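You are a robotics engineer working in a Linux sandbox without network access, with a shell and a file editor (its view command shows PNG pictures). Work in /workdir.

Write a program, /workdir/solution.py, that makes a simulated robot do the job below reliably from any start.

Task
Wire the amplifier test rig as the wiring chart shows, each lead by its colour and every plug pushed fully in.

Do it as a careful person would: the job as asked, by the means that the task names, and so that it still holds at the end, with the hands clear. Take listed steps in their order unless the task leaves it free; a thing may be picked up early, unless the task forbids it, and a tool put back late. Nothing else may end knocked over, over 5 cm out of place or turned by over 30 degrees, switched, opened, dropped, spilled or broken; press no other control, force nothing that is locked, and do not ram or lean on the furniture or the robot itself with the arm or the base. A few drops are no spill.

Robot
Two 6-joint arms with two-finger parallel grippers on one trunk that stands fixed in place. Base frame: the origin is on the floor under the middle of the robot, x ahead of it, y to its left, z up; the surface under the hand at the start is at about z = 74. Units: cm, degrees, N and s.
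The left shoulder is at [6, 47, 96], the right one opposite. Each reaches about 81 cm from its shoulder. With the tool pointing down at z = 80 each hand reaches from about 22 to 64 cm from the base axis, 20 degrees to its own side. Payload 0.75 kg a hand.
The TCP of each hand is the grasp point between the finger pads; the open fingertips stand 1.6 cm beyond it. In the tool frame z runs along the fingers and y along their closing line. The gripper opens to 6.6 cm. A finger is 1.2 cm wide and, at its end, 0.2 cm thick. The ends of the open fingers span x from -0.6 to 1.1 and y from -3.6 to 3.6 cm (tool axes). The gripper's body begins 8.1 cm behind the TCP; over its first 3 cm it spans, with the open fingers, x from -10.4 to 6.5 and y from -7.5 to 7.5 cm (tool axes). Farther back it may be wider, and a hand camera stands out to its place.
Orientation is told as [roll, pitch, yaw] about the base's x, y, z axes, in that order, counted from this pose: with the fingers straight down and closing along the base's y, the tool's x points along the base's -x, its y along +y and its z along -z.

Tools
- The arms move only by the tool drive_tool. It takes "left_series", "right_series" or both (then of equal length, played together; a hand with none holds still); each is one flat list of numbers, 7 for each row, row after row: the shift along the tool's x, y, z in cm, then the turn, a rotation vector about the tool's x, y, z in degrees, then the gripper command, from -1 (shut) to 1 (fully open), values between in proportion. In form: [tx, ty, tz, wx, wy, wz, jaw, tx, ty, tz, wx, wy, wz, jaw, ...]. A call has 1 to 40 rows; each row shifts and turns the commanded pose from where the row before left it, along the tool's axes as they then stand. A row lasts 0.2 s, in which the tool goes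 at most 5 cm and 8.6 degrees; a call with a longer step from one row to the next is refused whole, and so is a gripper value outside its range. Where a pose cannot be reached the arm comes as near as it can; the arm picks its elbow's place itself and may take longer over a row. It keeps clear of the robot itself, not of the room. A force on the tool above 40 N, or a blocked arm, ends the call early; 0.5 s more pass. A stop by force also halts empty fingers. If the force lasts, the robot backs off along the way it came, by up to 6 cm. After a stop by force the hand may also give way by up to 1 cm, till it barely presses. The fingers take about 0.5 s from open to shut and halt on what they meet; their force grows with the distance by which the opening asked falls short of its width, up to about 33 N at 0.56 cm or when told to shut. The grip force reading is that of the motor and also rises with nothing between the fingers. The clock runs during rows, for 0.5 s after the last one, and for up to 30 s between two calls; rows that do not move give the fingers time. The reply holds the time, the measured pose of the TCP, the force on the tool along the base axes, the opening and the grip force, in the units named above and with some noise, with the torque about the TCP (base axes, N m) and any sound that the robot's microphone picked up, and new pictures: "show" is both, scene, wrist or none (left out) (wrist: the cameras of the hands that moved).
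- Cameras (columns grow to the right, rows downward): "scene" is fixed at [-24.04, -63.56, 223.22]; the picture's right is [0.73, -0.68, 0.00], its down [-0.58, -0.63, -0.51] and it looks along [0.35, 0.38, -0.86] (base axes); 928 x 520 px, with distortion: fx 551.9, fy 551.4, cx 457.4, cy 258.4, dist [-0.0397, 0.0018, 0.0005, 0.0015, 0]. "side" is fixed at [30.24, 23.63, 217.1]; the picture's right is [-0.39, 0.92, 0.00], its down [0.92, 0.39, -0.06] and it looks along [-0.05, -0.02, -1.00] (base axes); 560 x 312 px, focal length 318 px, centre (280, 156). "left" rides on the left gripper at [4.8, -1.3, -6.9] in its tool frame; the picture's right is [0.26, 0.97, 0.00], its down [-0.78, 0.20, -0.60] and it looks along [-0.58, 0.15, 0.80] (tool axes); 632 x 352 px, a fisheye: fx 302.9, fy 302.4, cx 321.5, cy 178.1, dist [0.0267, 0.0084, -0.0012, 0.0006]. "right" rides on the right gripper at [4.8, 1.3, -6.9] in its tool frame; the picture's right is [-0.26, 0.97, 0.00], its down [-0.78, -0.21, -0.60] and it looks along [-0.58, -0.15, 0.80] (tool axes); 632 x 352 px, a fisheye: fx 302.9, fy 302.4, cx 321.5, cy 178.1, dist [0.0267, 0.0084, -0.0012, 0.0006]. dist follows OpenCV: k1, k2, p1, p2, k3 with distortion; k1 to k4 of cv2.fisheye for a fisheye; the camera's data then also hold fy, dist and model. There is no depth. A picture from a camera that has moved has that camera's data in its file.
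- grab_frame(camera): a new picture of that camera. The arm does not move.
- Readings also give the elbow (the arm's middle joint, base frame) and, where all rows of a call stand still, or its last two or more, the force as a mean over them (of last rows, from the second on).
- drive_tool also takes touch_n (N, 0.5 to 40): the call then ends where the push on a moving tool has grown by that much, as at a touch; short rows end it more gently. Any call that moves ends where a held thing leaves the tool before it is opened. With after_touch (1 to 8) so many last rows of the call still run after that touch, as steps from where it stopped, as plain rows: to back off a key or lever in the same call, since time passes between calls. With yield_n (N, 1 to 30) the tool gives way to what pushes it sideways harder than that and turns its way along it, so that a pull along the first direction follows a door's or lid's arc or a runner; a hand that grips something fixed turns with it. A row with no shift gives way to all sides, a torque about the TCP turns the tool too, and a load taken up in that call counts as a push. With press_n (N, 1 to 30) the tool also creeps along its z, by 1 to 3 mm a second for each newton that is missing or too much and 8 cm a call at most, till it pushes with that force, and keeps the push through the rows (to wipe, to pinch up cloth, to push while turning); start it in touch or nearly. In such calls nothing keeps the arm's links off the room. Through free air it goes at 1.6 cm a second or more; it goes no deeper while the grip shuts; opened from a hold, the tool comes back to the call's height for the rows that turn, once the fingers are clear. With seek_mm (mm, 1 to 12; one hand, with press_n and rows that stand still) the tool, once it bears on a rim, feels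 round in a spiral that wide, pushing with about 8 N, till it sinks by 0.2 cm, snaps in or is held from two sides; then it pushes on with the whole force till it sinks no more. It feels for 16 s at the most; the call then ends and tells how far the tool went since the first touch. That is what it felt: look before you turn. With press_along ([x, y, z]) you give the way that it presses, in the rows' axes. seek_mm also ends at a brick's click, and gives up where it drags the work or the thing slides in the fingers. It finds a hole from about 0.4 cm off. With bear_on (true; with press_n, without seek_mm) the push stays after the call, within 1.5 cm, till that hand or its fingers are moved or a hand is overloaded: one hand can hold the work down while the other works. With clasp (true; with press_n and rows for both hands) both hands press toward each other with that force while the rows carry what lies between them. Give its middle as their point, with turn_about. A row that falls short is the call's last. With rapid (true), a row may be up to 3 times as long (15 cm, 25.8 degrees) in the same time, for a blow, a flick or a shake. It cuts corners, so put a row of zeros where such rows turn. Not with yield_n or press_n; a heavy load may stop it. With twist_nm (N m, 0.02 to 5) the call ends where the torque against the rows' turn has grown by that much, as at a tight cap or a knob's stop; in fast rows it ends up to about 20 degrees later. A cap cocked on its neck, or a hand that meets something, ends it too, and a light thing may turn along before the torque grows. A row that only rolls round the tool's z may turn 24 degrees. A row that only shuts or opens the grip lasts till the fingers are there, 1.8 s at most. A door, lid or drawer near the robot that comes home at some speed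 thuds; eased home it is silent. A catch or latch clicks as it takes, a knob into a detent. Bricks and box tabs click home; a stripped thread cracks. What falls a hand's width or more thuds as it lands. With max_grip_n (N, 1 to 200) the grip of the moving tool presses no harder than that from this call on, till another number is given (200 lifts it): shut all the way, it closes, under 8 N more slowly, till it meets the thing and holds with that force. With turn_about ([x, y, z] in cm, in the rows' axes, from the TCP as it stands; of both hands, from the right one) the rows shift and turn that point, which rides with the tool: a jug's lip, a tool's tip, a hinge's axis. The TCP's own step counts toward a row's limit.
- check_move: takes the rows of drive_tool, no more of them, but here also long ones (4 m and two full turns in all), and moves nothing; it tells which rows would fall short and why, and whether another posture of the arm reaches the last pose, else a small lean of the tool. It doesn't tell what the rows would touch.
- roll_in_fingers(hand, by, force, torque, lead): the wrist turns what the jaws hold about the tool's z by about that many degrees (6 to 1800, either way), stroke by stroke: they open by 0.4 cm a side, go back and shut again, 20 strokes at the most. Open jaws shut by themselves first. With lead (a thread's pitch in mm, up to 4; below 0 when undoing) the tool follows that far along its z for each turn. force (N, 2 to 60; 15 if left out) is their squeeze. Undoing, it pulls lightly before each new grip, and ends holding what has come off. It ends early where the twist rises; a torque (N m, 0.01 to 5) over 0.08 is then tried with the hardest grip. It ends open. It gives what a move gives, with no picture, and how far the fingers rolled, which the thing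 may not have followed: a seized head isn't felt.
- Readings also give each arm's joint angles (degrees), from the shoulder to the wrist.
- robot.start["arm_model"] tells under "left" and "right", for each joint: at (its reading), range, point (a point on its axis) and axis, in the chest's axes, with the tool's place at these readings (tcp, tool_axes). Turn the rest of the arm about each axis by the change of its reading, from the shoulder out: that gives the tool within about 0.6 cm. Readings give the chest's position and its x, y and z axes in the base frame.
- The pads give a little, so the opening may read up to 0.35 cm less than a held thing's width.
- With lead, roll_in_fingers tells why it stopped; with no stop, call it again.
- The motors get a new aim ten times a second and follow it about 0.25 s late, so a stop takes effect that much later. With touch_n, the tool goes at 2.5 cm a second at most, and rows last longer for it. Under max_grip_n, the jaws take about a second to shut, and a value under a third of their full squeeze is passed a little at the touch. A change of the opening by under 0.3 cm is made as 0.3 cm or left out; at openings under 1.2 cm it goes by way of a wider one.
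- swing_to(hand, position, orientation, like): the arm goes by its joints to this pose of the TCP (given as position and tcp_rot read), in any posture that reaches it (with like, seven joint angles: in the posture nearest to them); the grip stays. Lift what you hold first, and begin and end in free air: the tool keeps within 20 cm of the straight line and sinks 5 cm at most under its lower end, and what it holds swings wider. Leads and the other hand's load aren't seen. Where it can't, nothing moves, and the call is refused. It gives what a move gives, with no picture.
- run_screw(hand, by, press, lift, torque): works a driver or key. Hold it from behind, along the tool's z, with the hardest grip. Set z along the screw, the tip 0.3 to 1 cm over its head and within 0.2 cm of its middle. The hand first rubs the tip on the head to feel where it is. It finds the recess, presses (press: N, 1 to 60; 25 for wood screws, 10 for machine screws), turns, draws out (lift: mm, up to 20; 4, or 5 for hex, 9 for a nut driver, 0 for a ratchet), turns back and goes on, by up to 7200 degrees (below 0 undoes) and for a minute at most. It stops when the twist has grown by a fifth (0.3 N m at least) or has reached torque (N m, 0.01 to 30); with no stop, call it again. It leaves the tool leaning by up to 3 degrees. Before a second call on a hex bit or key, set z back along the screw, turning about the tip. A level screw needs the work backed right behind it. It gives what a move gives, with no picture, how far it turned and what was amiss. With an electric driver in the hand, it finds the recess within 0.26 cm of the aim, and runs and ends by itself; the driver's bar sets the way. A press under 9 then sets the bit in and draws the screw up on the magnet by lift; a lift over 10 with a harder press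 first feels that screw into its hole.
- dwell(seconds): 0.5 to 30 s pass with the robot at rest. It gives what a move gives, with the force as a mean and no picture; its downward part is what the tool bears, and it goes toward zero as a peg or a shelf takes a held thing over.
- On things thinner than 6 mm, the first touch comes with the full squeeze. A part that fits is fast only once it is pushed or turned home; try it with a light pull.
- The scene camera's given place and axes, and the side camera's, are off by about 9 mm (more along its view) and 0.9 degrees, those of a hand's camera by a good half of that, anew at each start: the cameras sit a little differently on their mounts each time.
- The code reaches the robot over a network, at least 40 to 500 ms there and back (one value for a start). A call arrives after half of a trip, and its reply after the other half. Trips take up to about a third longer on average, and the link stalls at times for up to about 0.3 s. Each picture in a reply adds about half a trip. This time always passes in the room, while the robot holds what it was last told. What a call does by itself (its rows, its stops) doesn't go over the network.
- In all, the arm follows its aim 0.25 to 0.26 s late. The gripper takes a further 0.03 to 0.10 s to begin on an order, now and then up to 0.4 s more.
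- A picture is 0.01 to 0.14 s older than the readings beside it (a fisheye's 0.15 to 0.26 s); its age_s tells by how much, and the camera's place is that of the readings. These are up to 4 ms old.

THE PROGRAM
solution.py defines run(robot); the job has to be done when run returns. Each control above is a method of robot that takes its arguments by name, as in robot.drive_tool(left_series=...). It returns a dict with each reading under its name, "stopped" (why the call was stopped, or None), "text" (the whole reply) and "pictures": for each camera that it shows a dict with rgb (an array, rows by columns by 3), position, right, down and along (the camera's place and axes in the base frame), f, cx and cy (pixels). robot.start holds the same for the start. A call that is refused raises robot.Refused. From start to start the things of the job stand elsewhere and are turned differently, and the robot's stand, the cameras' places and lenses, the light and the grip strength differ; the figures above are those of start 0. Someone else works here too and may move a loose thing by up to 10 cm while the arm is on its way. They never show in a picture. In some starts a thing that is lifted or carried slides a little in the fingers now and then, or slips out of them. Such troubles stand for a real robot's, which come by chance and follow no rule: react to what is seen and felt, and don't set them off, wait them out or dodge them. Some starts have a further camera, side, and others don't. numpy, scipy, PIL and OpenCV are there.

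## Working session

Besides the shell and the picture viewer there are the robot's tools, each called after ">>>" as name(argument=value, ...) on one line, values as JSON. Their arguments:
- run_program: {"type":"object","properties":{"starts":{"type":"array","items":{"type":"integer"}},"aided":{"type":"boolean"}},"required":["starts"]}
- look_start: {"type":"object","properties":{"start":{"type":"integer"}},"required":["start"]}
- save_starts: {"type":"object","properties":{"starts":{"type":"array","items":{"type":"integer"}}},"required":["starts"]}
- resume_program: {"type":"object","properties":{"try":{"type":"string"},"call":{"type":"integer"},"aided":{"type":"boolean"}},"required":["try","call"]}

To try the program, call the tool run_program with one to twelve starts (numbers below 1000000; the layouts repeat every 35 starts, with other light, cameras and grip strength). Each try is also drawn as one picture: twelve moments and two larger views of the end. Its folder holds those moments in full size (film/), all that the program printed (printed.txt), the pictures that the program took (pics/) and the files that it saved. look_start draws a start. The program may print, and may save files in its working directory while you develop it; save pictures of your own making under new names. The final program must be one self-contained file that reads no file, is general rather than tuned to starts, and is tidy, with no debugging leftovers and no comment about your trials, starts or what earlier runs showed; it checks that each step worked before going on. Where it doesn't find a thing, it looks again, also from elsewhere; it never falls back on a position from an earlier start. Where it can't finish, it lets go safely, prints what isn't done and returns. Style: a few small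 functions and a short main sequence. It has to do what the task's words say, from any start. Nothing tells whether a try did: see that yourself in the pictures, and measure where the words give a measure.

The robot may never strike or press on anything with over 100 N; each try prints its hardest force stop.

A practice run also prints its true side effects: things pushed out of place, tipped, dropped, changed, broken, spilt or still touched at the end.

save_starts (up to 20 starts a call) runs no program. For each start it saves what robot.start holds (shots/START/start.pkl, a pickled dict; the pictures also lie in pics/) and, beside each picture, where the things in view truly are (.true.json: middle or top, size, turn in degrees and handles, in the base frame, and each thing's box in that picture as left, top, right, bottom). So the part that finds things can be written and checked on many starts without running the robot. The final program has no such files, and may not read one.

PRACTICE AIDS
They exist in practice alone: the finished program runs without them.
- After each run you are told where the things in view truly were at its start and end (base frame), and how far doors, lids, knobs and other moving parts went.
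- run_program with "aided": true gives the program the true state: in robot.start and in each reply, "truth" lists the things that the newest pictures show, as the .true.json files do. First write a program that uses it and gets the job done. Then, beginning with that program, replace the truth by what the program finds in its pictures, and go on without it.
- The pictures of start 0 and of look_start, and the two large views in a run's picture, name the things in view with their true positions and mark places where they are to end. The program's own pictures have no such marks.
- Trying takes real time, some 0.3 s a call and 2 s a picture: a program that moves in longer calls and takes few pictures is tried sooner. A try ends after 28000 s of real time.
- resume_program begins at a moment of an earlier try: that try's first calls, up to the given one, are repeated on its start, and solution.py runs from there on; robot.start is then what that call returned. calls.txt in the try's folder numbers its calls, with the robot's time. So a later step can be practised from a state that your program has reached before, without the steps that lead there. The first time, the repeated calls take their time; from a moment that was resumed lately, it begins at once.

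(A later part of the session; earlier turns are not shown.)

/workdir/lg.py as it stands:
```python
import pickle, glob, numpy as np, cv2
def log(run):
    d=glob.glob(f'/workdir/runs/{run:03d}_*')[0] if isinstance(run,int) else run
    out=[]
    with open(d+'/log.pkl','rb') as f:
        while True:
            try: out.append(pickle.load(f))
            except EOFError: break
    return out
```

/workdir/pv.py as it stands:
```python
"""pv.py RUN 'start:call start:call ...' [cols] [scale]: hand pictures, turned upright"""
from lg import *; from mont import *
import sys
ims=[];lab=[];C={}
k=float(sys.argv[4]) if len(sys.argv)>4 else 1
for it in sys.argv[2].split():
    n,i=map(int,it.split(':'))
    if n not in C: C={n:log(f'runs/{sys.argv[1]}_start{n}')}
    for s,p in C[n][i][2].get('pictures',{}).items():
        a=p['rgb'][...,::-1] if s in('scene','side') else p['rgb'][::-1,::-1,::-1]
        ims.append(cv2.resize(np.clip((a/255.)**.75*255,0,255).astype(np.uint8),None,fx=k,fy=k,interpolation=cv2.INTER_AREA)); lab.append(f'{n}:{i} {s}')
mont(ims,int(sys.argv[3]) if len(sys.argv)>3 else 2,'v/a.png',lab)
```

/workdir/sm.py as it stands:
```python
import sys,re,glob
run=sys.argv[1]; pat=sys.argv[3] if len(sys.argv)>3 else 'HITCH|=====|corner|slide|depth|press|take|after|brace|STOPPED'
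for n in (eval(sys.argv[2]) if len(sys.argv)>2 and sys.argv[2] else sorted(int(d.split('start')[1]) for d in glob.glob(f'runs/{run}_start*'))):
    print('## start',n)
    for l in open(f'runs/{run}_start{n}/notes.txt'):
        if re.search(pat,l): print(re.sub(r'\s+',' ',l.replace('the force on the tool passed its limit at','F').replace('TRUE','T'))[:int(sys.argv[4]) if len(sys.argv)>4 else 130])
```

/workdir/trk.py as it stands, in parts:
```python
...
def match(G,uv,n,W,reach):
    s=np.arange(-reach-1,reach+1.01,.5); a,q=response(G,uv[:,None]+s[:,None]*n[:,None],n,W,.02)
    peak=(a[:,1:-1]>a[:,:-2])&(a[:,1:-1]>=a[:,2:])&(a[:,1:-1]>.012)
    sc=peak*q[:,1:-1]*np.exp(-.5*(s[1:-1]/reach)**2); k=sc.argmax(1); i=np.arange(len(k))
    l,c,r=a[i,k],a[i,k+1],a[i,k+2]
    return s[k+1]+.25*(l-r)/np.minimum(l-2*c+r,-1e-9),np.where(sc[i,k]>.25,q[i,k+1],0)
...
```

View /workdir/v/a.png

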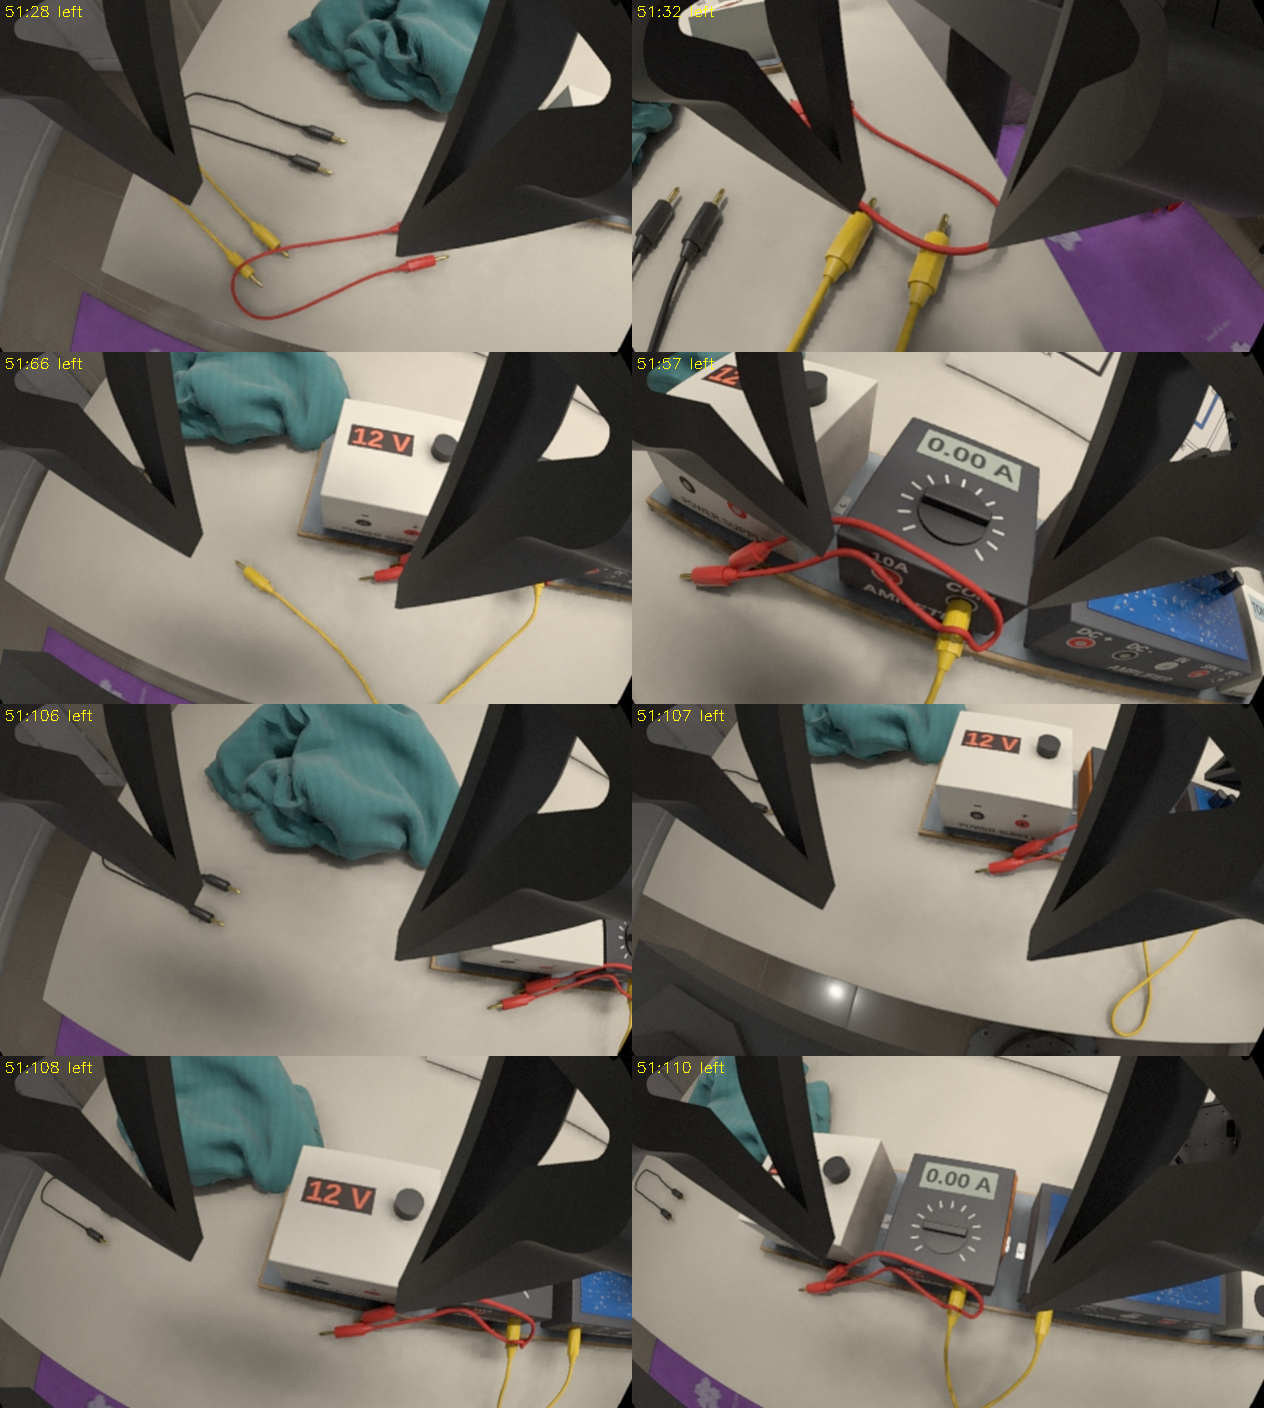

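```bash
cd /workdir && grep -E "rigfit" runs/046_start40/notes.txt | awk '$1>=160 && $1<=300' | cut -c1-140; python pv.py 046 "40:183 40:191 40:209 40:221 40:236 40:259 40:295 40:329"
```

```text
162 t333 rigfit (1.5, 1.5, 0) 43.47 0.17 [ 0.09  0.03  0.01 -0.03  0.02  0.09]
167 t343 rigfit (1.5, 1.5, 0) 172.31 0.29 [-0.11 -0.    0.1  -0.1   0.19 -0.09]
183 t373 rigfit (1.5, 1.5, 0) 83.68 0.27 [-0.04 -0.03  0.11 -0.05  0.02  0.05]
191 t387 rigfit (1.5, 1.5, 0) 24.78 0.12 [ 0.1   0.06  0.14 -0.01  0.01  0.33]
201 t412 rigfit (2.5, 2.5, 0) 191.75 0.30 [-0.38 -0.18  0.07 -0.07  0.12  0.09]
229 t471 rigfit (2.5, 2.5, 0) 181.40 0.28 [-0.76 -0.36  0.06 -0.07  0.1  -0.13]
267 t543 rigfit (2.5, 2.5, 0) 190.72 0.30 [-0.7  -0.31  0.07 -0.08  0.11 -0.16]
287 t577 rigfit (1.5, 1.5, 0) 71.26 0.27 [-0.11 -0.05  0.05  0.01  0.    0.03]
295 t591 rigfit (1.5, 1.5, 0) 21.86 0.11 [ 0.15  0.05  0.16 -0.08  0.02  0.38]
```

View /workdir/v/a.png

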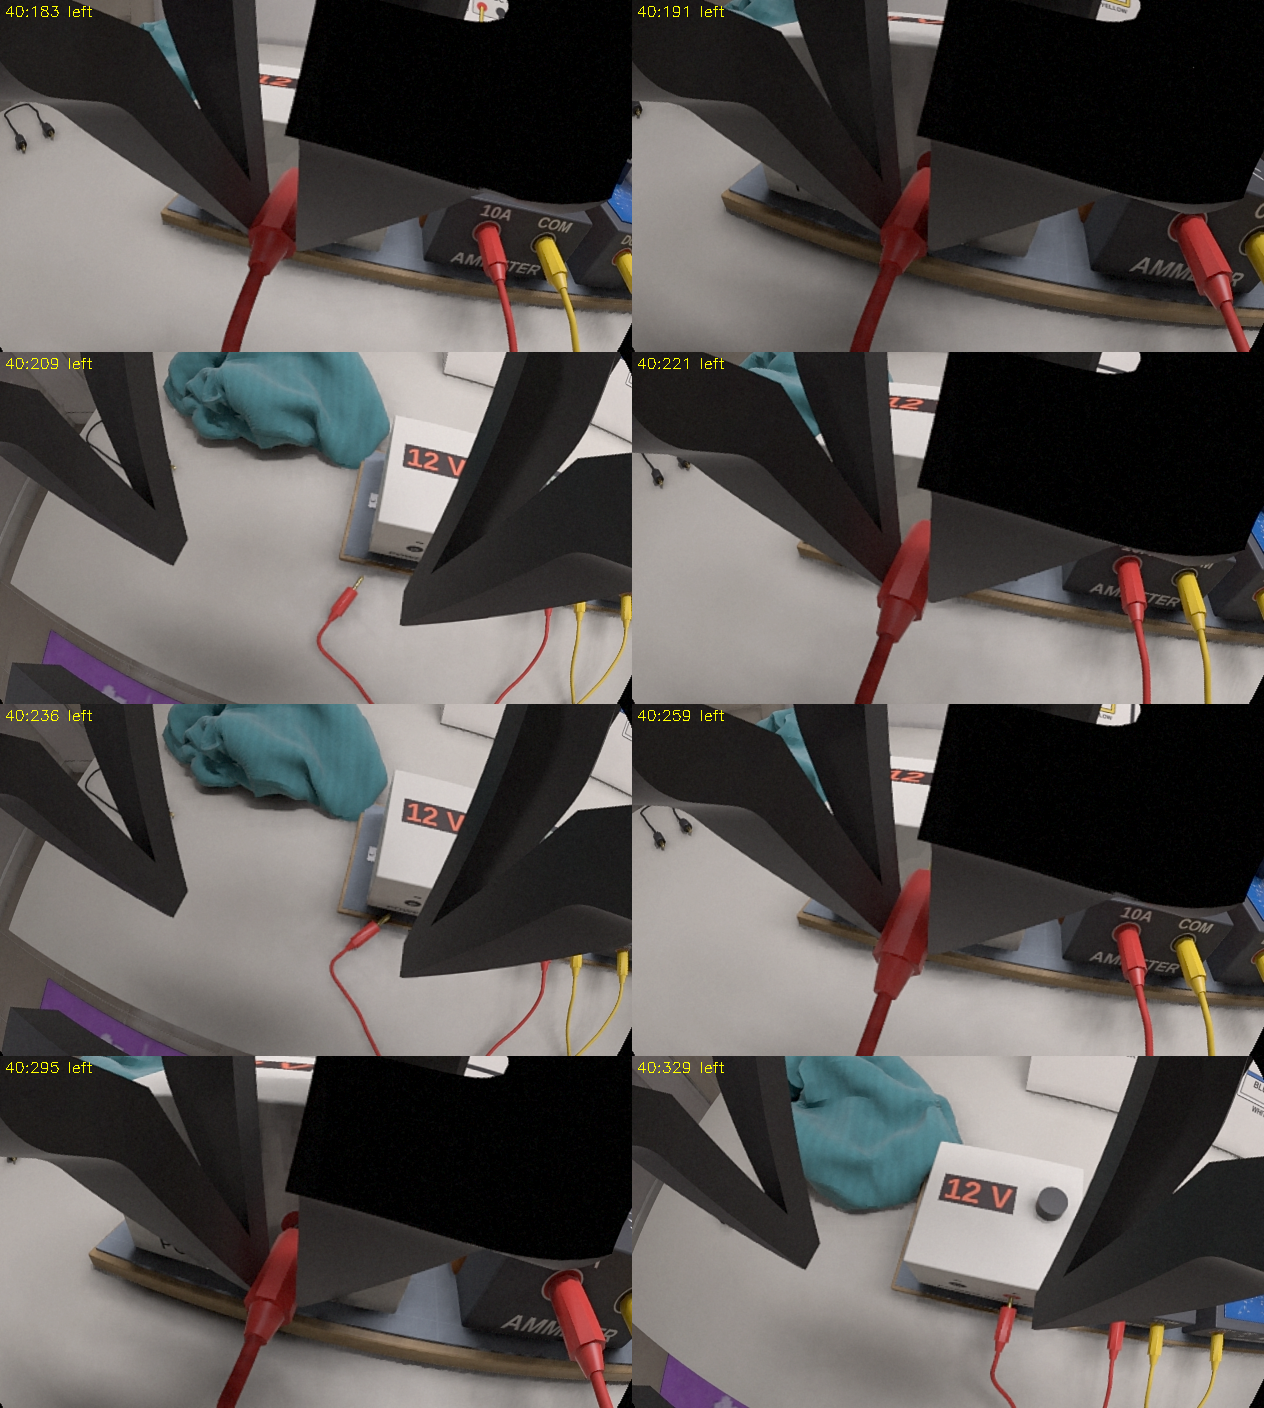

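```bash
cd /workdir && python - <<'E'
import glob,re,numpy as np
R=[]
for d in glob.glob('runs/04[256]_start*'):
    for l in open(d+'/notes.txt'):
        m=re.match(r'(\d+) t\d+ rigfit \(([\d.]+),[^)]*\) (\S+) (\S+) \[(.*)\]',l)
        if m: R.append((d[5:],int(m[1]),float(m[2]),float(m[3]),float(m[4]),np.array(m[5].split(),float)))
for sp in (1.5,2.5,10,12):
    r=sorted([x for x in R if x[2]==sp],key=lambda x:x[3]); print(sp,len(r),np.percentile([x[3] for x in r],[1,5,25,50]) if r else '')
    for x in r[:14 if sp==1.5 else 5]: print('  ',x)
print('big moves'); 
for x in R:
    if x[2]==1.5 and np.hypot(*x[5][:2])>1.0: print('  ',x)
E
python sm.py 046 "[37,38,39,50,53,55,56,57,58,59]" "HITCH|thud" 130
```

```text
1.5 1474 [ 37.4748  51.752   90.295  131.965 ]
   ('046_start40', 295, 1.5, 21.86, 0.11, array([ 0.15,  0.05,  0.16, -0.08,  0.02,  0.38]))
   ('042_start8', 407, 1.5, 23.82, 0.09, array([ 2.1 , -0.09, -0.  ,  0.03,  0.02,  0.13]))
   ('046_start40', 191, 1.5, 24.78, 0.12, array([ 0.1 ,  0.06,  0.14, -0.01,  0.01,  0.33]))
   ('046_start40', 385, 1.5, 26.4, 0.14, array([-0.29,  0.12,  0.  ,  0.05, -0.03, -0.53]))
   ('045_start10', 265, 1.5, 26.54, 0.15, array([-0.36, -0.14,  0.1 ,  0.02, -0.04, -0.48]))
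   ('046_start38', 178, 1.5, 28.0, 0.13, array([ 0.09,  0.01,  0.  , -0.02, -0.03,  0.07]))
   ('045_start9', 190, 1.5, 29.54, 0.15, array([-0.13,  0.01,  0.08,  0.01, -0.02, -0.24]))
   ('046_start40', 124, 1.5, 31.27, 0.12, array([ 0.13,  0.07,  0.06, -0.07, -0.  ,  0.16]))
   ('046_start38', 210, 1.5, 33.25, 0.18, array([ 0.01,  0.05, -0.  ,  0.01, -0.05, -0.11]))
   ('046_start39', 412, 1.5, 34.31, 0.18, array([ 0.03,  0.01,  0.02,  0.01, -0.03,  0.03]))
   ('046_start39', 405, 1.5, 34.36, 0.21, array([ 0.04,  0.1 ,  0.04,  0.  , -0.03, -0.08]))
   ('045_start9', 182, 1.5, 34.52, 0.18, array([ 0.03,  0.06,  0.1 ,  0.03, -0.06, -0.01]))
   ('042_start10', 111, 1.5, 35.23, 0.18, array([-0.01,  0.01,  0.06,  0.03, -0.05,  0.06]))
   ('045_start9', 189, 1.5, 36.1, 0.18, array([ 0.07, -0.  ,  0.06,  0.04, -0.03, -0.21]))
2.5 521 [ 34.592 131.86  178.82  222.94 ]
   ('042_start8', 433, 2.5, 21.5, 0.03, array([ 0.93, -0.1 ,  0.07, -0.  , -0.01, -0.74]))
   ('042_start8', 422, 2.5, 22.18, 0.07, array([ 2.86, -1.38,  0.  , -0.  ,  0.02,  4.67]))
   ('042_start19', 541, 2.5, 24.2, 0.06, array([ 1.46,  0.12,  0.01, -0.  , -0.  , -1.37]))
   ('042_start8', 421, 2.5, 27.47, 0.09, array([-2.97,  3.35,  0.03, -0.  ,  0.  , -0.38]))
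   ('042_start8', 419, 2.5, 31.73, 0.05, array([-2.1 ,  3.28,  0.03,  0.  ,  0.01,  0.36]))
10 72 [206.8604 291.985  338.035  380.595 ]
   ('042_start34', 5, 10.0, 178.29, 0.48, array([-0.4 ,  0.56, -0.26, -0.86, -0.81,  5.63]))
   ('042_start34', 5, 10.0, 218.53, 0.41, array([-7.77,  2.45, -0.39,  1.32, -1.56, -2.64]))
   ('042_start7', 4, 10.0, 286.31, 0.39, array([-2.51, -8.05, -0.04,  1.08, -2.56, -1.58]))
   ('042_start12', 4, 10.0, 286.98, 0.36, array([-4.01, -3.41,  0.3 , -1.59,  1.89, -0.76]))
   ('046_start39', 4, 10.0, 296.08, 0.53, array([ 0.08, -2.07,  0.08, -0.19, -1.08, -2.23]))
12 12 [28.0086 28.563  37.63   58.6   ]
   ('042_start19', 538, 12.0, 27.87, 0.04, array([-0.08, -0.18, -0.06,  0.03, -0.  ,  0.83]))
   ('042_start19', 541, 12.0, 29.13, 0.06, array([ 1.100e+00,  1.233e+01, -4.000e-02,  2.000e-02,  1.000e-02,
       -2.260e+00]))
   ('042_start19', 539, 12.0, 36.34, 0.04, array([ 0.75, 11.87,  0.02, -0.02,  0.  , -2.23]))
   ('042_start8', 433, 12.0, 38.06, 0.06, array([ 2.48, 10.51, -0.06,  0.02,  0.  , -7.73]))
   ('042_start8', 422, 12.0, 47.18, 0.07, array([ 7.29,  7.52, -0.05,  0.03, -0.02, -1.91]))
big moves
   ('042_start8', 327, 1.5, 57.47, 0.25, array([ 1.02,  0.01,  0.24, -0.02,  0.15, -1.65]))
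   ('042_start8', 355, 1.5, 44.96, 0.18, array([ 1.06,  0.2 ,  0.16, -0.01, -0.04, -1.77]))
   ('042_start8', 381, 1.5, 51.57, 0.22, array([ 1.11,  0.04,  0.38, -0.11,  0.05, -1.53]))
   ('042_start8', 407, 1.5, 23.82, 0.09, array([ 2.1 , -0.09, -0.  ,  0.03,  0.02,  0.13]))
   ('045_start17', 503, 1.5, 185.21, 0.3, array([-0.97,  0.28, -0.24, -0.45, -0.04,  0.68]))
   ('045_start19', 234, 1.5, 99.58, 0.25, array([-1.02, -0.05,  0.  , -0.  , -0.01,  1.26]))
   ('042_start33', 63, 1.5, 134.21, 0.29, array([ 1.01,  0.08, -0.03,  0.13, -0.04, -1.33]))
   ('042_start33', 73, 1.5, 123.09, 0.29, array([ 1.06,  0.19,  0.09,  0.06, -0.04, -2.07]))
   ('042_start33', 83, 1.5, 146.09, 0.32, array([ 1.19,  0.11, -0.02,  0.14, -0.07, -2.07]))
   ('042_start33', 94, 1.5, 140.04, 0.33, array([ 1.28,  0.1 ,  0.1 ,  0.08, -0.01, -2.68]))
   ('042_start33', 104, 1.5, 161.91, 0.35, array([ 1.11, -0.07, -0.03,  0.08, -0.07, -2.03]))
   ('042_start33', 115, 1.5, 149.81, 0.37, array([ 1.05, -0.02, -0.01,  0.06, -0.05, -2.44]))
   ('042_start33', 126, 1.5, 177.66, 0.39, array([ 1.39,  0.04, -0.04,  0.09, -0.14, -3.14]))
   ('042_start33', 143, 1.5, 160.55, 0.37, array([ 1.28, -0.15,  0.11,  0.05, -0.01, -1.91]))
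   ('042_start19', 205, 1.5, 167.8, 0.27, array([ 1.01,  0.2 ,  0.01,  0.12, -0.1 , -0.61]))
   ('042_start19', 244, 1.5, 100.93, 0.24, array([ 1.04, -0.04, -0.06,  0.19, -0.05, -1.41]))
   ('046_start39', 244, 1.5, 107.76, 0.29, array([-0.79, -0.62, -0.09, -0.13, -0.08, -0.05]))
## start 37
139 t251 HITCH the arm was stopped @ connect>brace>bear>drive 
296 t510 HITCH the plug has turned in the fingers @ connect>plug_in>set_in>present 
555 t938 HITCH the arm was stopped @ plug_in>press_from_behind>brace>bear>drive 
565 t955 HITCH the arm was stopped @ brace>hook_over>rise>move>drive 
## start 38
368 t685 HITCH the arm was stopped @ plug_in>press_from_behind>brace>bear>drive 
## start 39
264 t500 HITCH the arm was stopped @ brace>hook_over>rise>move>drive 
419 t782 HITCH the arm was stopped @ plug_in>press_from_behind>brace>bear>drive 
## start 50
509 t833 HITCH the arm was stopped @ connect>plug_in>press>bear>drive 
## start 53
66 t129 HITCH a place is out of reach @ connect>fetch>look_closely>choose_grip>first_lean 
83 t160 TEXT heard: thud 
335 t564 HITCH the arm was stopped @ connect>fetch>take>set_jaws>drive 
## start 55
161 t276 HITCH a place is out of reach @ connect>fetch>look_closely>choose_grip>first_lean 
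## start 56
138 t271 HITCH a place is out of reach @ connect>fetch>look_closely>choose_grip>first_lean 
226 t430 HITCH the arm was stopped @ connect>plug_in>let_go>set_jaws>drive 
## start 57
444 t788 HITCH the arm was stopped @ brace>hook_over>rise>move>drive 
## start 58
170 t306 HITCH the black plug is not where it was seen @ connect>fetch>look_closely 
182 t325 TEXT heard: thud 
215 t381 HITCH the plug is not in its socket @ connect>plug_in>press_from_behind 
228 t403 HITCH the arm was stopped @ connect>brace>bear>drive 
539 t938 HITCH the arm was stopped @ brace>hook_over>rise>move>drive 
633 t1096 HITCH the arm was stopped @ plug_in>press_from_behind>brace>bear>drive 
643 t1113 HITCH the arm was stopped @ brace>hook_over>rise>move>drive 
## start 59
163 t289 HITCH the arm was stopped @ connect>brace>bear>drive 
228 t396 HITCH the arm was stopped @ plug_in>press_from_behind>press>bear>drive 
```

```bash
cd /workdir && python sm.py 046 "[58]" "HITCH|=====|take|present|before|depth|STOPPED|TEXT|after|behind|brace|press|adrift" 150 | sed -n '/green IN/,/blue speaker/p' | cut -c1-125
```

```text
353 t613 ===== green IN 15 [ 30.6 -30.14 74.55] -68.79 
361 t625 take 1.03 table 73.98 held-plug [-0.42 -0.17 -0.02 3.71 -9.29 -0.09] 
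366 t634 present [-0.05 -0.05 0.09] lean 15.44 16.44 
370 t640 before IN 0 0 [-4.99 -0.04 -0.02] 
373 t645 press 18 False [ 0.59 -0.23 0.03] F [-14. -6. 1.] [10. 0. 16.] [11.73 6.86 5.47] 
374 t646 depth -3.44 -3.47 False 75.90 [37.51 6. ] -1.69 
375 t648 press 24 False [ 0.14 -0.03 -0.01] F [-17. 0. 3.] [12. -1. 15.] [11.72 6.87 5.47] 
376 t650 press 30 False [ 0.19 -0.04 -0. ] F [-25. -7. 6.] [12. -1. 15.] [11.73 6.88 5.46] 
377 t652 press 35 False [ 0.22 -0.04 -0. ] F [-24. -0. 5.] [12. -1. 15.] [11.74 6.88 5.46] 
378 t653 press 40 False [ 0.26 -0.03 -0.01] F [-24. 2. 6.] [13. -1. 13.] [11.76 6.88 5.47] 
379 t654 press 45 False [ 0.27 -0.03 -0.01] F [-28. -5. 5.] [13. -1. 14.] [11.76 6.88 5.46] 
381 t658 depth -3.21 -3.24 False 75.65 [37.47 6.02] -1.69 
387 t670 behind (1.95, 0) 1.03 [-1.74 -0.13 -0.08] [37.46 6.03] -1.68 
393 t680 behind (2.35, 0) 0.55 [-2.45 -0.11 -0.24] [37.48 5.93] -1.52 
393 t680 brace 8.44 [ 0.42 -0.23 -1.14] [11. 0. 15.] [95. 50. 25.] 14.00 
394 t683 press 18 False [ 0.03 -0.08 0.02] F [-16. -6. 0.] [13. -1. 14.] [11.78 6.96 5.38] 
395 t685 press 27 False [ 0.05 -0.13 -0.01] F [-20. -1. 4.] [13. -1. 14.] [11.8 6.97 5.37] 
396 t686 press 34 False [ 0.07 -0.13 -0.02] F [-26. -7. 2.] [13. -1. 14.] [11.8 6.97 5.37] 
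397 t687 press 40 False [ 0.09 -0.14 -0.01] F [-24. -1. 3.] [13. -1. 13.] [11.81 6.97 5.36] 
398 t688 press 45 False [ 0.09 -0.14 0.01] F [-30. -10. 1.] [13. -2. 14.] [11.82 6.97 5.36] 
404 t702 behind (0, 0) 1.03 [0.23 0.02 0.02] [37.48 5.95] -1.51 
405 t704 press 24 False [ 0.06 -0.03 0.01] F [-16. 1. 4.] [11. 1. 13.] [11.8 6.97 5.33] 
406 t706 press 30 False [ 0.09 -0.05 -0.01] F [-21. 1. 5.] [11. 1. 13.] [11.81 6.97 5.32] 
407 t707 press 35 False [ 0.1 -0.08 -0.02] F [-30. -13. 3.] [12. 0. 14.] [11.82 6.97 5.32] 
408 t708 press 40 False [ 0.13 -0.09 -0.02] F [-25. -1. 4.] [12. 0. 13.] [11.81 6.98 5.3 ] 
409 t710 press 45 False [ 0.15 -0.1 -0.03] F [-28. -9. 2.] [12. 0. 14.] [11.81 6.98 5.3 ] 
411 t714 depth -2.87 -3.17 False 75.55 [37.47 6.04] -1.60 
417 t724 behind (1.95, 0) 0.60 [-2.24 -0.06 -0.04] [37.49 6.05] -1.69 
417 t724 brace 8.44 [ 0.41 -0.31 -1.21] [10. 2. 16.] [95. 50. 25.] 14.00 
418 t726 press 18 False [ 0.01 -0.11 -0.02] F [-12. 2. 2.] [12. 0. 14.] [11.78 6.89 5.3 ] 
419 t728 press 27 False [ 0.04 -0.16 -0.05] F [-22. -5. 2.] [13. -1. 13.] [11.79 6.88 5.3 ] 
420 t730 press 34 False [ 0.08 -0.19 -0.05] F [-27. -8. 2.] [13. -0. 14.] [11.8 6.89 5.29] 
421 t731 press 40 False [ 0.09 -0.18 -0.06] F [-23. 4. 4.] [14. -1. 13.] [11.79 6.91 5.28] 
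422 t732 press 45 False [ 0.1 -0.18 -0.06] F [-28. -6. 2.] [14. -1. 13.] [11.8 6.91 5.27] 
428 t745 behind (0, 0) 1.03 [ 0.1 -0.01 -0.05] [37.45 5.99] -1.59 
429 t748 press 24 False [ 0.05 -0.09 0.01] F [-25. -12. 1.] [14. -2. 12.] [11.81 6.96 5.29] 
430 t750 press 30 False [ 0.08 -0.11 -0. ] F [-21. 2. 4.] [14. -1. 12.] [11.83 6.96 5.28] 
431 t751 press 35 False [ 0.09 -0.12 -0. ] F [-28. -6. 3.] [14. -1. 12.] [11.87 6.94 5.27] 
432 t752 press 40 False [ 0.12 -0.13 0.01] F [-28. -7. 3.] [14. -1. 12.] [11.87 6.95 5.27] 
433 t754 press 45 False [ 0.13 -0.13 0.01] F [-31. -9. 2.] [15. -2. 12.] [11.88 6.95 5.27] 
435 t758 depth -3.06 -3.19 False 75.36 [37.47 6.03] -1.65 
441 t769 behind (1.95, 0) 0.67 [-2.07 -0.15 -0.08] [37.45 6.04] -1.45 
441 t769 brace 8.44 [ 0.5 -0.33 -1.24] [12. 0. 15.] [95. 50. 25.] 14.00 
442 t771 press 18 False [ 0.03 -0.07 -0. ] F [-15. -2. 0.] [14. -1. 14.] [11.86 6.86 5.27] 
443 t773 press 27 False [ 0.06 -0.11 -0.01] F [-25. -10. 2.] [15. -1. 13.] [11.88 6.86 5.27] 
444 t774 press 34 False [ 0.08 -0.17 0.01] F [-24. -1. 3.] [15. -1. 13.] [11.89 6.87 5.26] 
445 t776 press 40 False [ 0.09 -0.17 0.01] F [-26. -2. 2.] [15. -2. 13.] [11.9 6.86 5.26] 
446 t777 press 45 False [ 0.1 -0.18 -0. ] F [-24. 2. 2.] [15. -1. 13.] [11.9 6.87 5.26] 
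452 t790 behind (0, 0) 1.03 [0.02 0.05 0.03] [37.49 5.94] -1.61 
453 t792 press 24 False [ 0.07 -0.05 -0. ] F [-19. -2. 4.] [15. -1. 13.] [11.82 7.01 5.26] 
454 t794 press 30 False [ 0.09 -0.07 -0. ] F [-24. -5. 4.] [15. -1. 12.] [11.83 7.01 5.25] 
455 t796 press 35 False [ 0.1 -0.09 -0.01] F [-24. -0. 4.] [15. -1. 12.] [11.84 7.02 5.25] 
456 t797 press 40 False [ 0.11 -0.11 -0.01] F [-26. -4. 3.] [15. -1. 13.] [11.85 7.02 5.24] 
457 t798 press 45 False [ 0.24 -0.14 0.02] F [-29. -10. -0.] [14. -1. 13.] [11.85 7.01 5.24] 
459 t802 depth -2.94 -3.03 False 75.69 [37.46 6.01] -1.63 
465 t813 behind (1.95, 0) 0.65 [-1.92 -0.03 -0.1 ] [37.46 6.03] -1.67 
465 t813 brace 8.44 [ 0.45 -0.24 -1.26] [12. 0. 14.] [95. 50. 25.] 14.00 
466 t815 press 18 False [ 0.04 -0.09 -0.01] F [-17. -5. 2.] [14. -1. 13.] [11.81 6.96 5.25] 
467 t817 TEXT heard: snap 
467 t817 press 27 True [ 0.18 -0.19 -0.02] F [-21. -4. 3.] [15. -1. 13.] [11.82 6.96 5.25] 
471 t824 after IN [37.41 6.01 74. ] -1.62 
478 t838 brace 19.03 [ 0.45 0.02 -0.28] [ 9. 1. 14.] [64. 20. 31.] 14.00 
479 t839 ===== blue speaker + 15 [ 32.83 -57.77 74.55] 77.01 
```

```bash
cd /workdir && cat > p1.py <<'E'
import glob,re,numpy as np,sys
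from collections import defaultdict
S=defaultdict(list)
for d in sorted(glob.glob('runs/04[5-9]_start*')):
    if d.endswith('045_start10'): continue
    sock=None;ser=[];kind='F'
    for l in open(d+'/notes.txt'):
        w=l.split()
        if len(w)<3: continue
        if w[2]=='=====': sock=re.match(r'\S+ \S+ ===== (\w+) (.*?) (15|60) ',l)[2]
        if w[2]=='before': kind='F'; off=np.array(re.findall(r'\[([^\]]*)\]',l)[0].split(),float); tot=np.zeros(3); last=np.zeros(3); lp=0
        if w[2]=='behind': kind='B' if '(0, 0)' not in l else 'G'; off=np.array(re.findall(r'\[([^\]]*)\]',l)[0].split(),float); tot=np.zeros(3); last=np.zeros(3); lp=0
        if w[2]=='press':
            v=[np.array(x.split(),float) for x in re.findall(r'\[([^\]]*)\]',l)]
            p=int(w[3])
            if kind=='F' and (p==24 or lp==18 and p==27): tot=tot+last
            last=v[0]; lp=p
            S[sock].append((d[5:],kind,p,w[4]=='True',off[1],off[2],*(tot+v[0]),*v[1]))
if __name__=='__main__':
  for s,r in S.items():
    out=[]
    for k in 'FBG':
        n=len({(x[0]) for x in r if x[1]==k}); sn=[x[2] for x in r if x[1]==k and x[3]]
        out.append(f'{k}:{len(sn)}/{n} med {np.median(sn) if sn else 0:.0f}')
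    a=np.array([x[4:] for x in r if x[1]=='F' and x[2]>=30])
    print(s.ljust(10),*out,' off',a[:,:2].mean(0).round(2),'drift',a[:,3:5].mean(0).round(2),a[:,3:5].std(0).round(2),'F',a[:,5:].mean(0).round())
E
python p1.py; python - <<'E'
import sys; sys.path.insert(0,'/workdir')
import os; os.chdir('/workdir')
from p1 import *
for s in ('IN','DC -','SPK +'):
    print(s)
    for d in sorted({x[0] for x in S[s]}):
        r=[x for x in S[s] if x[0]==d and x[1]=='F']; x=r[-1]
        print('  ',d.ljust(12),x[2],x[3],'off',np.round(x[4:6],2),'drift',np.round(x[7:9],2),'Fy',np.round(np.mean([y[10] for y in r[-3:]])),'Fz',np.round(np.mean([y[11] for y in r[-3:]])))
E
```

```text
COM        F:22/23 med 35 B:0/0 med 0 G:0/0 med 0  off [0.02 0.01] drift [0.04 0.02] [0.08 0.06] F [-25.   4.   3.]
DC +       F:21/23 med 30 B:2/2 med 37 G:0/0 med 0  off [-0.    0.02] drift [ 0.04 -0.01] [0.05 0.04] F [-24.   3.   5.]
10A        F:20/22 med 35 B:2/2 med 40 G:0/0 med 0  off [-0.01 -0.02] drift [0.03 0.04] [0.06 0.05] F [-24.   3.   2.]
supply +   F:13/22 med 40 B:2/6 med 34 G:4/4 med 30  off [0.01 0.  ] drift [0.01 0.1 ] [0.07 0.08] F [-25.   3.  -1.]
supply -   F:17/22 med 35 B:1/5 med 34 G:3/3 med 24  off [-0.01 -0.02] drift [-0.    0.11] [0.05 0.1 ] F [-25.   2.  -0.]
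DC -       F:20/22 med 30 B:1/2 med 27 G:1/1 med 30  off [0.02 0.02] drift [ 0.07 -0.02] [0.07 0.05] F [-24.   2.   5.]
OUT        F:21/22 med 35 B:0/0 med 0 G:1/1 med 40  off [-0.02  0.  ] drift [-0.06  0.01] [0.05 0.06] F [-25.  -4.   3.]
IN         F:17/22 med 24 B:4/5 med 37 G:0/3 med 0  off [ 0.02 -0.01] drift [-0.11 -0.  ] [0.09 0.04] F [-24.  -2.   4.]
speaker +  F:12/22 med 35 B:8/10 med 30 G:1/1 med 40  off [0.02 0.01] drift [-0.03  0.06] [0.04 0.05] F [-26.  -3.   0.]
SPK +      F:16/22 med 30 B:5/6 med 34 G:0/1 med 0  off [0.05 0.03] drift [-0.08 -0.03] [0.06 0.03] F [-25.  -3.   5.]
speaker -  F:12/22 med 32 B:9/9 med 27 G:1/1 med 35  off [-0.01  0.01] drift [-0.01  0.09] [0.05 0.08] F [-25.  -2.  -0.]
SPK -      F:20/22 med 35 B:1/1 med 34 G:0/0 med 0  off [0.02 0.01] drift [-0.05 -0.02] [0.05 0.03] F [-25.  -3.   4.]
IN
   045_start0   24 True off [-0.08  0.05] drift [-0.13  0.07] Fy 0.0 Fz 1.0
   045_start1   24 True off [0.03 0.02] drift [-0.08 -0.03] Fy -2.0 Fz 4.0
   045_start11  35 True off [-0.02  0.02] drift [-0.06  0.  ] Fy 3.0 Fz 4.0
   045_start17  30 True off [0.12 0.11] drift [-0.06  0.2 ] Fy 4.0 Fz -1.0
   045_start19  45 False off [-0.08 -0.08] drift [ 0.   -0.01] Fy -7.0 Fz 6.0
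   045_start25  45 False off [-0.02 -0.11] drift [-0.01 -0.03] Fy 1.0 Fz 9.0
   045_start26  30 True off [-0.05  0.08] drift [-0.06 -0.05] Fy 2.0 Fz 1.0
   045_start30  24 True off [0.06 0.05] drift [-0.02  0.  ] Fy 2.0 Fz 2.0
   045_start33  35 True off [0.04 0.17] drift [-0.11  0.04] Fy -4.0 Fz 2.0
   045_start8   24 True off [-0.13  0.04] drift [-0.02  0.  ] Fy 4.0 Fz 2.0
   045_start9   24 True off [0.03 0.04] drift [-0.12 -0.01] Fy -3.0 Fz 3.0
   046_start37  24 True off [0.01 0.05] drift [-0.05 -0.02] Fy -6.0 Fz 2.0
   046_start38  24 True off [-0.01 -0.03] drift [-0.09 -0.01] Fy -4.0 Fz 2.0
   046_start39  35 True off [ 0.01 -0.09] drift [-0.08  0.05] Fy -2.0 Fz 1.0
   046_start40  24 True off [-0.08  0.02] drift [-0.03 -0.02] Fy -8.0 Fz 3.0
   046_start50  45 False off [0.14 0.08] drift [-0.22 -0.06] Fy -2.0 Fz 5.0
   046_start53  30 True off [-0.13  0.07] drift [-0.26  0.  ] Fy -5.0 Fz 0.0
   046_start55  30 True off [0.07 0.06] drift [-0.07 -0.01] Fy 5.0 Fz 3.0
   046_start56  24 True off [ 0.01 -0.04] drift [-0.09 -0.02] Fy -2.0 Fz 2.0
   046_start57  40 True off [ 0.11 -0.09] drift [-0.09 -0.01] Fy 2.0 Fz 3.0
   046_start58  45 False off [-0.04 -0.02] drift [-0.26  0.02] Fy -1.0 Fz 5.0
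   046_start59  45 False off [0.09 0.02] drift [-0.11 -0.03] Fy -5.0 Fz 4.0
DC -
   045_start0   45 True off [-0.03 -0.02] drift [0.17 0.09] Fy 10.0 Fz 3.0
   045_start1   24 True off [ 0.04 -0.04] drift [ 0.05 -0.01] Fy -1.0 Fz 2.0
   045_start11  35 True off [0.1 0.1] drift [ 0.17 -0.06] Fy 2.0 Fz 3.0
   045_start17  30 True off [0.03 0.07] drift [0.02 0.05] Fy 2.0 Fz 5.0
   045_start19  30 True off [ 0.06 -0.04] drift [0.09 0.01] Fy 3.0 Fz 3.0
   045_start25  35 True off [0.17 0.07] drift [ 0.04 -0.05] Fy 2.0 Fz 5.0
   045_start26  30 True off [-0.16 -0.01] drift [-0.01 -0.02] Fy 0.0 Fz 3.0
   045_start30  45 True off [0.13 0.08] drift [0.13 0.03] Fy -2.0 Fz 6.0
   045_start33  35 True off [-0.01  0.07] drift [-0.01  0.06] Fy 1.0 Fz 3.0
   045_start8   30 True off [-0.03  0.03] drift [ 0.   -0.06] Fy 3.0 Fz 4.0
   045_start9   30 True off [0.02 0.04] drift [ 0.01 -0.04] Fy 0.0 Fz 5.0
   046_start37  30 True off [ 0.2  -0.01] drift [ 0.02 -0.1 ] Fy -3.0 Fz 5.0
   046_start38  30 True off [-0.08  0.05] drift [0.12 0.03] Fy -2.0 Fz 2.0
   046_start39  24 True off [-0.09  0.12] drift [-0.03 -0.01] Fy 4.0 Fz 3.0
   046_start40  45 False off [-0.04 -0.04] drift [0.08 0.03] Fy 3.0 Fz 5.0
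   046_start50  30 True off [-0.13  0.07] drift [ 0.04 -0.03] Fy 3.0 Fz 4.0
   046_start53  40 True off [-0.01  0.12] drift [0.01 0.  ] Fy -1.0 Fz 5.0
   046_start55  40 True off [-0.01 -0.04] drift [ 0.06 -0.09] Fy -6.0 Fz 7.0
   046_start56  45 False off [0.05 0.02] drift [ 0.16 -0.01] Fy 4.0 Fz 6.0
   046_start57  35 True off [ 0.04 -0.04] drift [-0.01 -0.06] Fy 3.0 Fz 5.0
   046_start58  40 True off [-0.01 -0.08] drift [ 0.04 -0.07] Fy 7.0 Fz 4.0
   046_start59  30 True off [-0.05  0.  ] drift [ 0.02 -0.05] Fy -0.0 Fz 3.0
SPK +
   045_start0   45 False off [0.1  0.07] drift [-0.14  0.01] Fy -3.0 Fz 4.0
   045_start1   30 True off [ 0.05 -0.09] drift [-0.12 -0.04] Fy 2.0 Fz 4.0
   045_start11  30 True off [-0.03  0.09] drift [-0.1  -0.03] Fy 1.0 Fz 3.0
   045_start17  30 True off [-0.08 -0.11] drift [-0.02 -0.02] Fy 3.0 Fz 3.0
   045_start19  24 True off [-0.11 -0.06] drift [-0.03 -0.04] Fy -2.0 Fz 4.0
   045_start25  45 False off [0.14 0.  ] drift [-0.12  0.02] Fy -3.0 Fz 8.0
   045_start26  45 False off [-0.    0.16] drift [ 0.02 -0.02] Fy -3.0 Fz 9.0
   045_start30  35 True off [-0.05 -0.13] drift [-0.03 -0.07] Fy 0.0 Fz 5.0
   045_start33  45 False off [-0.03  0.07] drift [-0.02 -0.09] Fy -7.0 Fz 3.0
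   045_start8   30 True off [0.18 0.03] drift [-0.01 -0.04] Fy 1.0 Fz 5.0
   045_start9   45 False off [0.15 0.01] drift [-0.08 -0.04] Fy -1.0 Fz 5.0
   046_start37  24 True off [-0.18 -0.04] drift [-0.07 -0.01] Fy 2.0 Fz 3.0
   046_start38  24 True off [-0.19 -0.02] drift [-0.07 -0.01] Fy -2.0 Fz 2.0
   046_start39  30 True off [-0.04  0.02] drift [-0.06  0.  ] Fy -3.0 Fz 4.0
   046_start40  40 True off [0.07 0.07] drift [-0.05  0.  ] Fy -5.0 Fz 3.0
   046_start50  35 True off [-0.   -0.05] drift [-0.08 -0.05] Fy -3.0 Fz 8.0
   046_start53  45 False off [ 0.   -0.03] drift [-0.15 -0.08] Fy -4.0 Fz 8.0
   046_start55  30 True off [ 0.05 -0.04] drift [-0.05 -0.03] Fy -3.0 Fz 3.0
   046_start56  24 True off [0.05 0.08] drift [-0.06 -0.01] Fy -8.0 Fz 4.0
   046_start57  30 True off [0.   0.13] drift [-0.08 -0.06] Fy -9.0 Fz 5.0
   046_start58  24 True off [-0.08  0.01] drift [-0.11 -0.06] Fy 3.0 Fz 4.0
   046_start59  30 True off [0.1  0.04] drift [-0.11 -0.04] Fy 1.0 Fz 4.0
```

```bash
cd /workdir && python sm.py 046 "[37]" "HITCH|=====|take|close|present|before|depth|STOPPED|TEXT" 150 | awk '$1>=275 && $1<=335'; python sm.py 046 "[58]" "HITCH|=====|take|close|present|before|depth|STOPPED|TEXT|behind|press|brace|slide" 135 | awk '$1>=160 && $1<=305';  python sm.py 046 "[53]" "HITCH|=====|take|close|present|TEXT" 135 | awk '$1>=60 && $1<=90'
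```

```text
276 t478 close black (0, -8, 0) [33.16 58.63 74.55] 55.99 moved [ 0.08 0.11 0. 0. 0. -1.02] 
281 t485 take 1.02 table 73.88 held-plug [ 0.01 -0.01 -0.12 0. 0. -0.14] 
286 t495 present [0.25 0.03 0.48] lean 8.29 2.22 
290 t501 before DC - 0 0 [-5.05 0.11 -0.06] 
294 t506 depth -4.29 -4.29 False 76.81 [37.82 2.09] -2.51 
296 t510 present [-0.08 -0.01 0.3 ] lean 2.22 -3.02 
296 t510 HITCH the plug has turned in the fingers @ connect>plug_in>set_in>present 
313 t540 ===== black DC - 15 [31.31 53.32 74.55] -44.72 
315 t544 close black (0, -15, 0) [31.37 53.29 74.55] -44.95 moved [ 0.06 -0.03 0. 0. 0. -0.22] 
320 t551 take 1.02 table 73.96 held-plug [-0.13 -0.13 -0.04 0. 0. 0.11] 
325 t561 present [ 0.11 0.04 -0.05] lean 15.07 17.24 
329 t567 before DC - 0 0 [-4.88 0.2 -0.01] 
333 t572 depth -3.46 -3.35 False 86.47 [37.52 1.94] -2.54 
335 t576 TEXT heard: snap 
160 t286 press 27 False [ 0.23 -0.01 0.05] F [-20. 6. 1.] [21. 4. 24.] [11.72 -5.15 6.22] 
161 t288 TEXT heard: snap 
161 t288 press 34 True [0.43 0.06 0.1 ] F [-23. 5. -3.] [21. 5. 24.] [11.73 -5.16 6.22] 
165 t295 slide miss [ 1.13 -0.03] 6.33 
166 t297 brace 36.94 [ 0.31 0.1 -0.27] [18. 3. 26.] [64. 22. 26.] 22.00 
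167 t299 ===== black supply - 15 [38.79 65.7 74.55] -108.28 
170 t306 HITCH the black plug is not where it was seen @ connect>fetch>look_closely 
170 t306 ===== black supply - 60 [38.79 65.7 74.55] -108.28 
173 t310 close black (0, -20, 0) [38.04 64.37 74.55] -137.77 moved [ -0.76 -1.33 0. 0. 0. -29.5 ] 
174 t312 close black (0, -20, 0) [37.77 64.63 74.55] -139.57 moved [-0.26 0.26 0. 0. 0. -1.79] 
179 t319 take 1.03 table 73.88 held-plug [-0.18 0.17 -0.12 0. 0. 5.61] 
182 t325 TEXT heard: thud 
186 t334 present [-0.33 0.07 -0.45] lean 19.87 26.38 
190 t341 before supply - 0 0 [-4.93 -0.1 0.08] 
193 t346 press 18 False [ 0.18 -0.01 0.02] F [-18. 0. 1.] [21. 4. 24.] [11.59 -5.09 6.23] 
194 t346 depth -2.95 -3.38 False 145.15 [39.66 6.29] -0.97 
195 t348 press 24 False [ 0.06 -0.04 -0.02] F [-24. 2. 1.] [21. 5. 24.] [11.59 -5.1 6.22] 
196 t350 press 30 False [ 0.14 -0.06 -0.04] F [-28. 2. 3.] [21. 5. 24.] [11.61 -5.11 6.21] 
197 t351 press 35 False [ 0.59 -0.07 0.11] F [-26. 0. 1.] [21. 4. 23.] [11.68 -5.19 6.2 ] 
198 t352 press 40 False [ 0.99 -0.03 0.19] F [-32. -1. 0.] [21. 4. 24.] [11.77 -5.28 6.21] 
199 t354 press 45 False [ 1.23 -0.02 0.21] F [-34. 1. 1.] [22. 5. 23.] [11.81 -5.31 6.19] 
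201 t357 depth -2.72 -2.63 False 143.33 [40.19 6.27] -1.93 
207 t368 behind (1.95, 0) 0.00 [-1.99 -0.1 -0.19] [39.9 6.32] -2.47 
207 t368 brace 36.94 [ 0.32 0.16 -0.29] [19. 1. 25.] [64. 21. 26.] 22.00 
208 t369 press 18 False [0.77 0.17 0.24] F [-5. -0. -3.] [19. 2. 25.] [11.66 -5.05 6.21] 
209 t371 press 27 False [2.01 0.49 0.7 ] F [-4. 1. -7.] [19. 2. 25.] [11.66 -5.05 6.21] 
215 t381 behind (0, 0) 0.00 [ 0.09 -0.01 -0.02] [39.8 6.4] -2.51 
215 t381 HITCH the plug is not in its socket @ connect>plug_in>press_from_behind 
220 t390 slide miss [ 1.52 -1.9 ] 6.05 
228 t403 STOPPED stopped in row 3 (right hand): F 40 N (the readings are from after the stop); the commanded pose is now the me 
228 t403 HITCH the arm was stopped @ connect>brace>bear>drive 
229 t406 brace 34.70 [ 0.24 -0.03 -0.16] [18. 7. 15.] [62. 16. 26.] 17.00 
231 t408 ===== black supply - 15 [32.19 63.48 74.55] 65.74 
233 t414 close black (0, -10, 0) [32.13 63.45 74.55] 65.63 moved [-0.06 -0.03 0. 0. 0. -0.1 ] 
238 t420 take 1.03 table 74.00 held-plug [ 0.1 -0.05 -0. 0. 0. -0.29] 
245 t437 present [ 0.03 -0.02 0.02] lean 10.02 8.64 
249 t444 before supply - 0 0 [-5.09 0. -0.08] 
252 t448 press 18 False [ 0.04 -0.03 0. ] F [-19. 4. 5.] [15. 4. 14.] [11.69 -3.11 6.34] 
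253 t449 depth -3.58 -3.54 False 131.18 [38.67 5.97] -2.94 
254 t451 press 24 False [ 0.25 -0.04 0.05] F [-27. 5. 3.] [15. 4. 14.] [11.68 -3.02 6.37] 
255 t452 TEXT heard: snap 
255 t452 press 30 True [ 0.82 -0.07 0.23] F [-23. 5. -1.] [14. 3. 14.] [11.7 -3.04 6.38] 
259 t459 slide miss [ 1.56 -1.93] 5.96 
260 t461 brace 8.19 [ 0.2 2.19 -0.13] [12. 2. 14.] [63. 16. 26.] 17.00 
261 t462 ===== black DC - 15 [31.72 67.3 74.55] 101.42 
265 t469 close black (0, -15, 0) [31.43 67.29 74.55] 98.39 moved [-0.29 -0.01 0. 0. 0. -3.03] 
270 t476 take 1.03 table 73.90 held-plug [-0.07 -0.01 -0.1 0. 0. 0.06] 
276 t488 present [ 0.12 0.06 -0.18] lean 15.12 21.56 
280 t494 before DC - 0 0 [-4.87 0.05 0.01] 
283 t498 press 18 False [ 0.05 -0.01 0.01] F [-14. 1. 4.] [13. 2. 13.] [11.83 -3.07 6.36] 
284 t499 depth -3.92 -3.77 False 93.95 [38.61 5.88] -2.84 
285 t502 press 27 False [ 0.08 0.04 -0.02] F [-26. 10. 3.] [14. 3. 14.] [11.76 -2.97 6.36] 
286 t503 depth -3.82 -3.74 False 93.87 [38.66 5.89] -2.91 
288 t507 present [ 0.07 0.02 -0.06] lean 15.12 20.10 
292 t514 before DC - 0 0 [-4.96 -0.01 -0.08] 
295 t518 press 18 False [ 0.16 0.02 -0.04] F [-16. 6. 2.] [10. 1. 16.] [11.87 -3.1 6.28] 
296 t519 depth -3.49 -3.31 False 94.39 [37.94 6.03] -1.91 
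297 t521 press 24 False [ 0.14 -0.02 0.01] F [-21. 5. 5.] [11. 1. 15.] [11.85 -3.06 6.27] 
298 t522 press 30 False [ 0.23 -0.01 -0.03] F [-27. 6. 4.] [11. 1. 15.] [11.86 -3.06 6.26] 
299 t524 press 35 False [ 0.3 -0.03 -0.02] F [-30. 9. 5.] [11. 1. 15.] [11.88 -3.07 6.26] 
300 t525 TEXT heard: snap 
300 t525 press 40 True [ 0.69 0.02 -0.03] F [-28. 7. 2.] [ 9. 1. 17.] [11.87 -3.06 6.27] 
304 t532 slide miss [ 0.11 -2.28] 6.05 
66 t129 ===== yellow DC + 15 [35.88 33.57 74.55] 50.79 
66 t129 HITCH a place is out of reach @ connect>fetch>look_closely>choose_grip>first_lean 
66 t129 ===== yellow DC + 60 [35.88 33.57 74.55] 50.79 
68 t133 close yellow (0, 15, -20) [35.94 33.67 74.55] 50.29 moved [ 0.05 0.1 0. 0. 0. -0.5 ] 
73 t139 take 1.10 table 74.10 held-plug [ -0.16 0.13 0.1 -12.78 -15.39 0.01] 
83 t160 TEXT heard: thud 
```

```bash
cd /workdir && python pv.py 046 "58:167 58:173 58:186 58:194 58:201 58:202 58:231 58:261 53:66 53:68"
```

```text
(no output)
```

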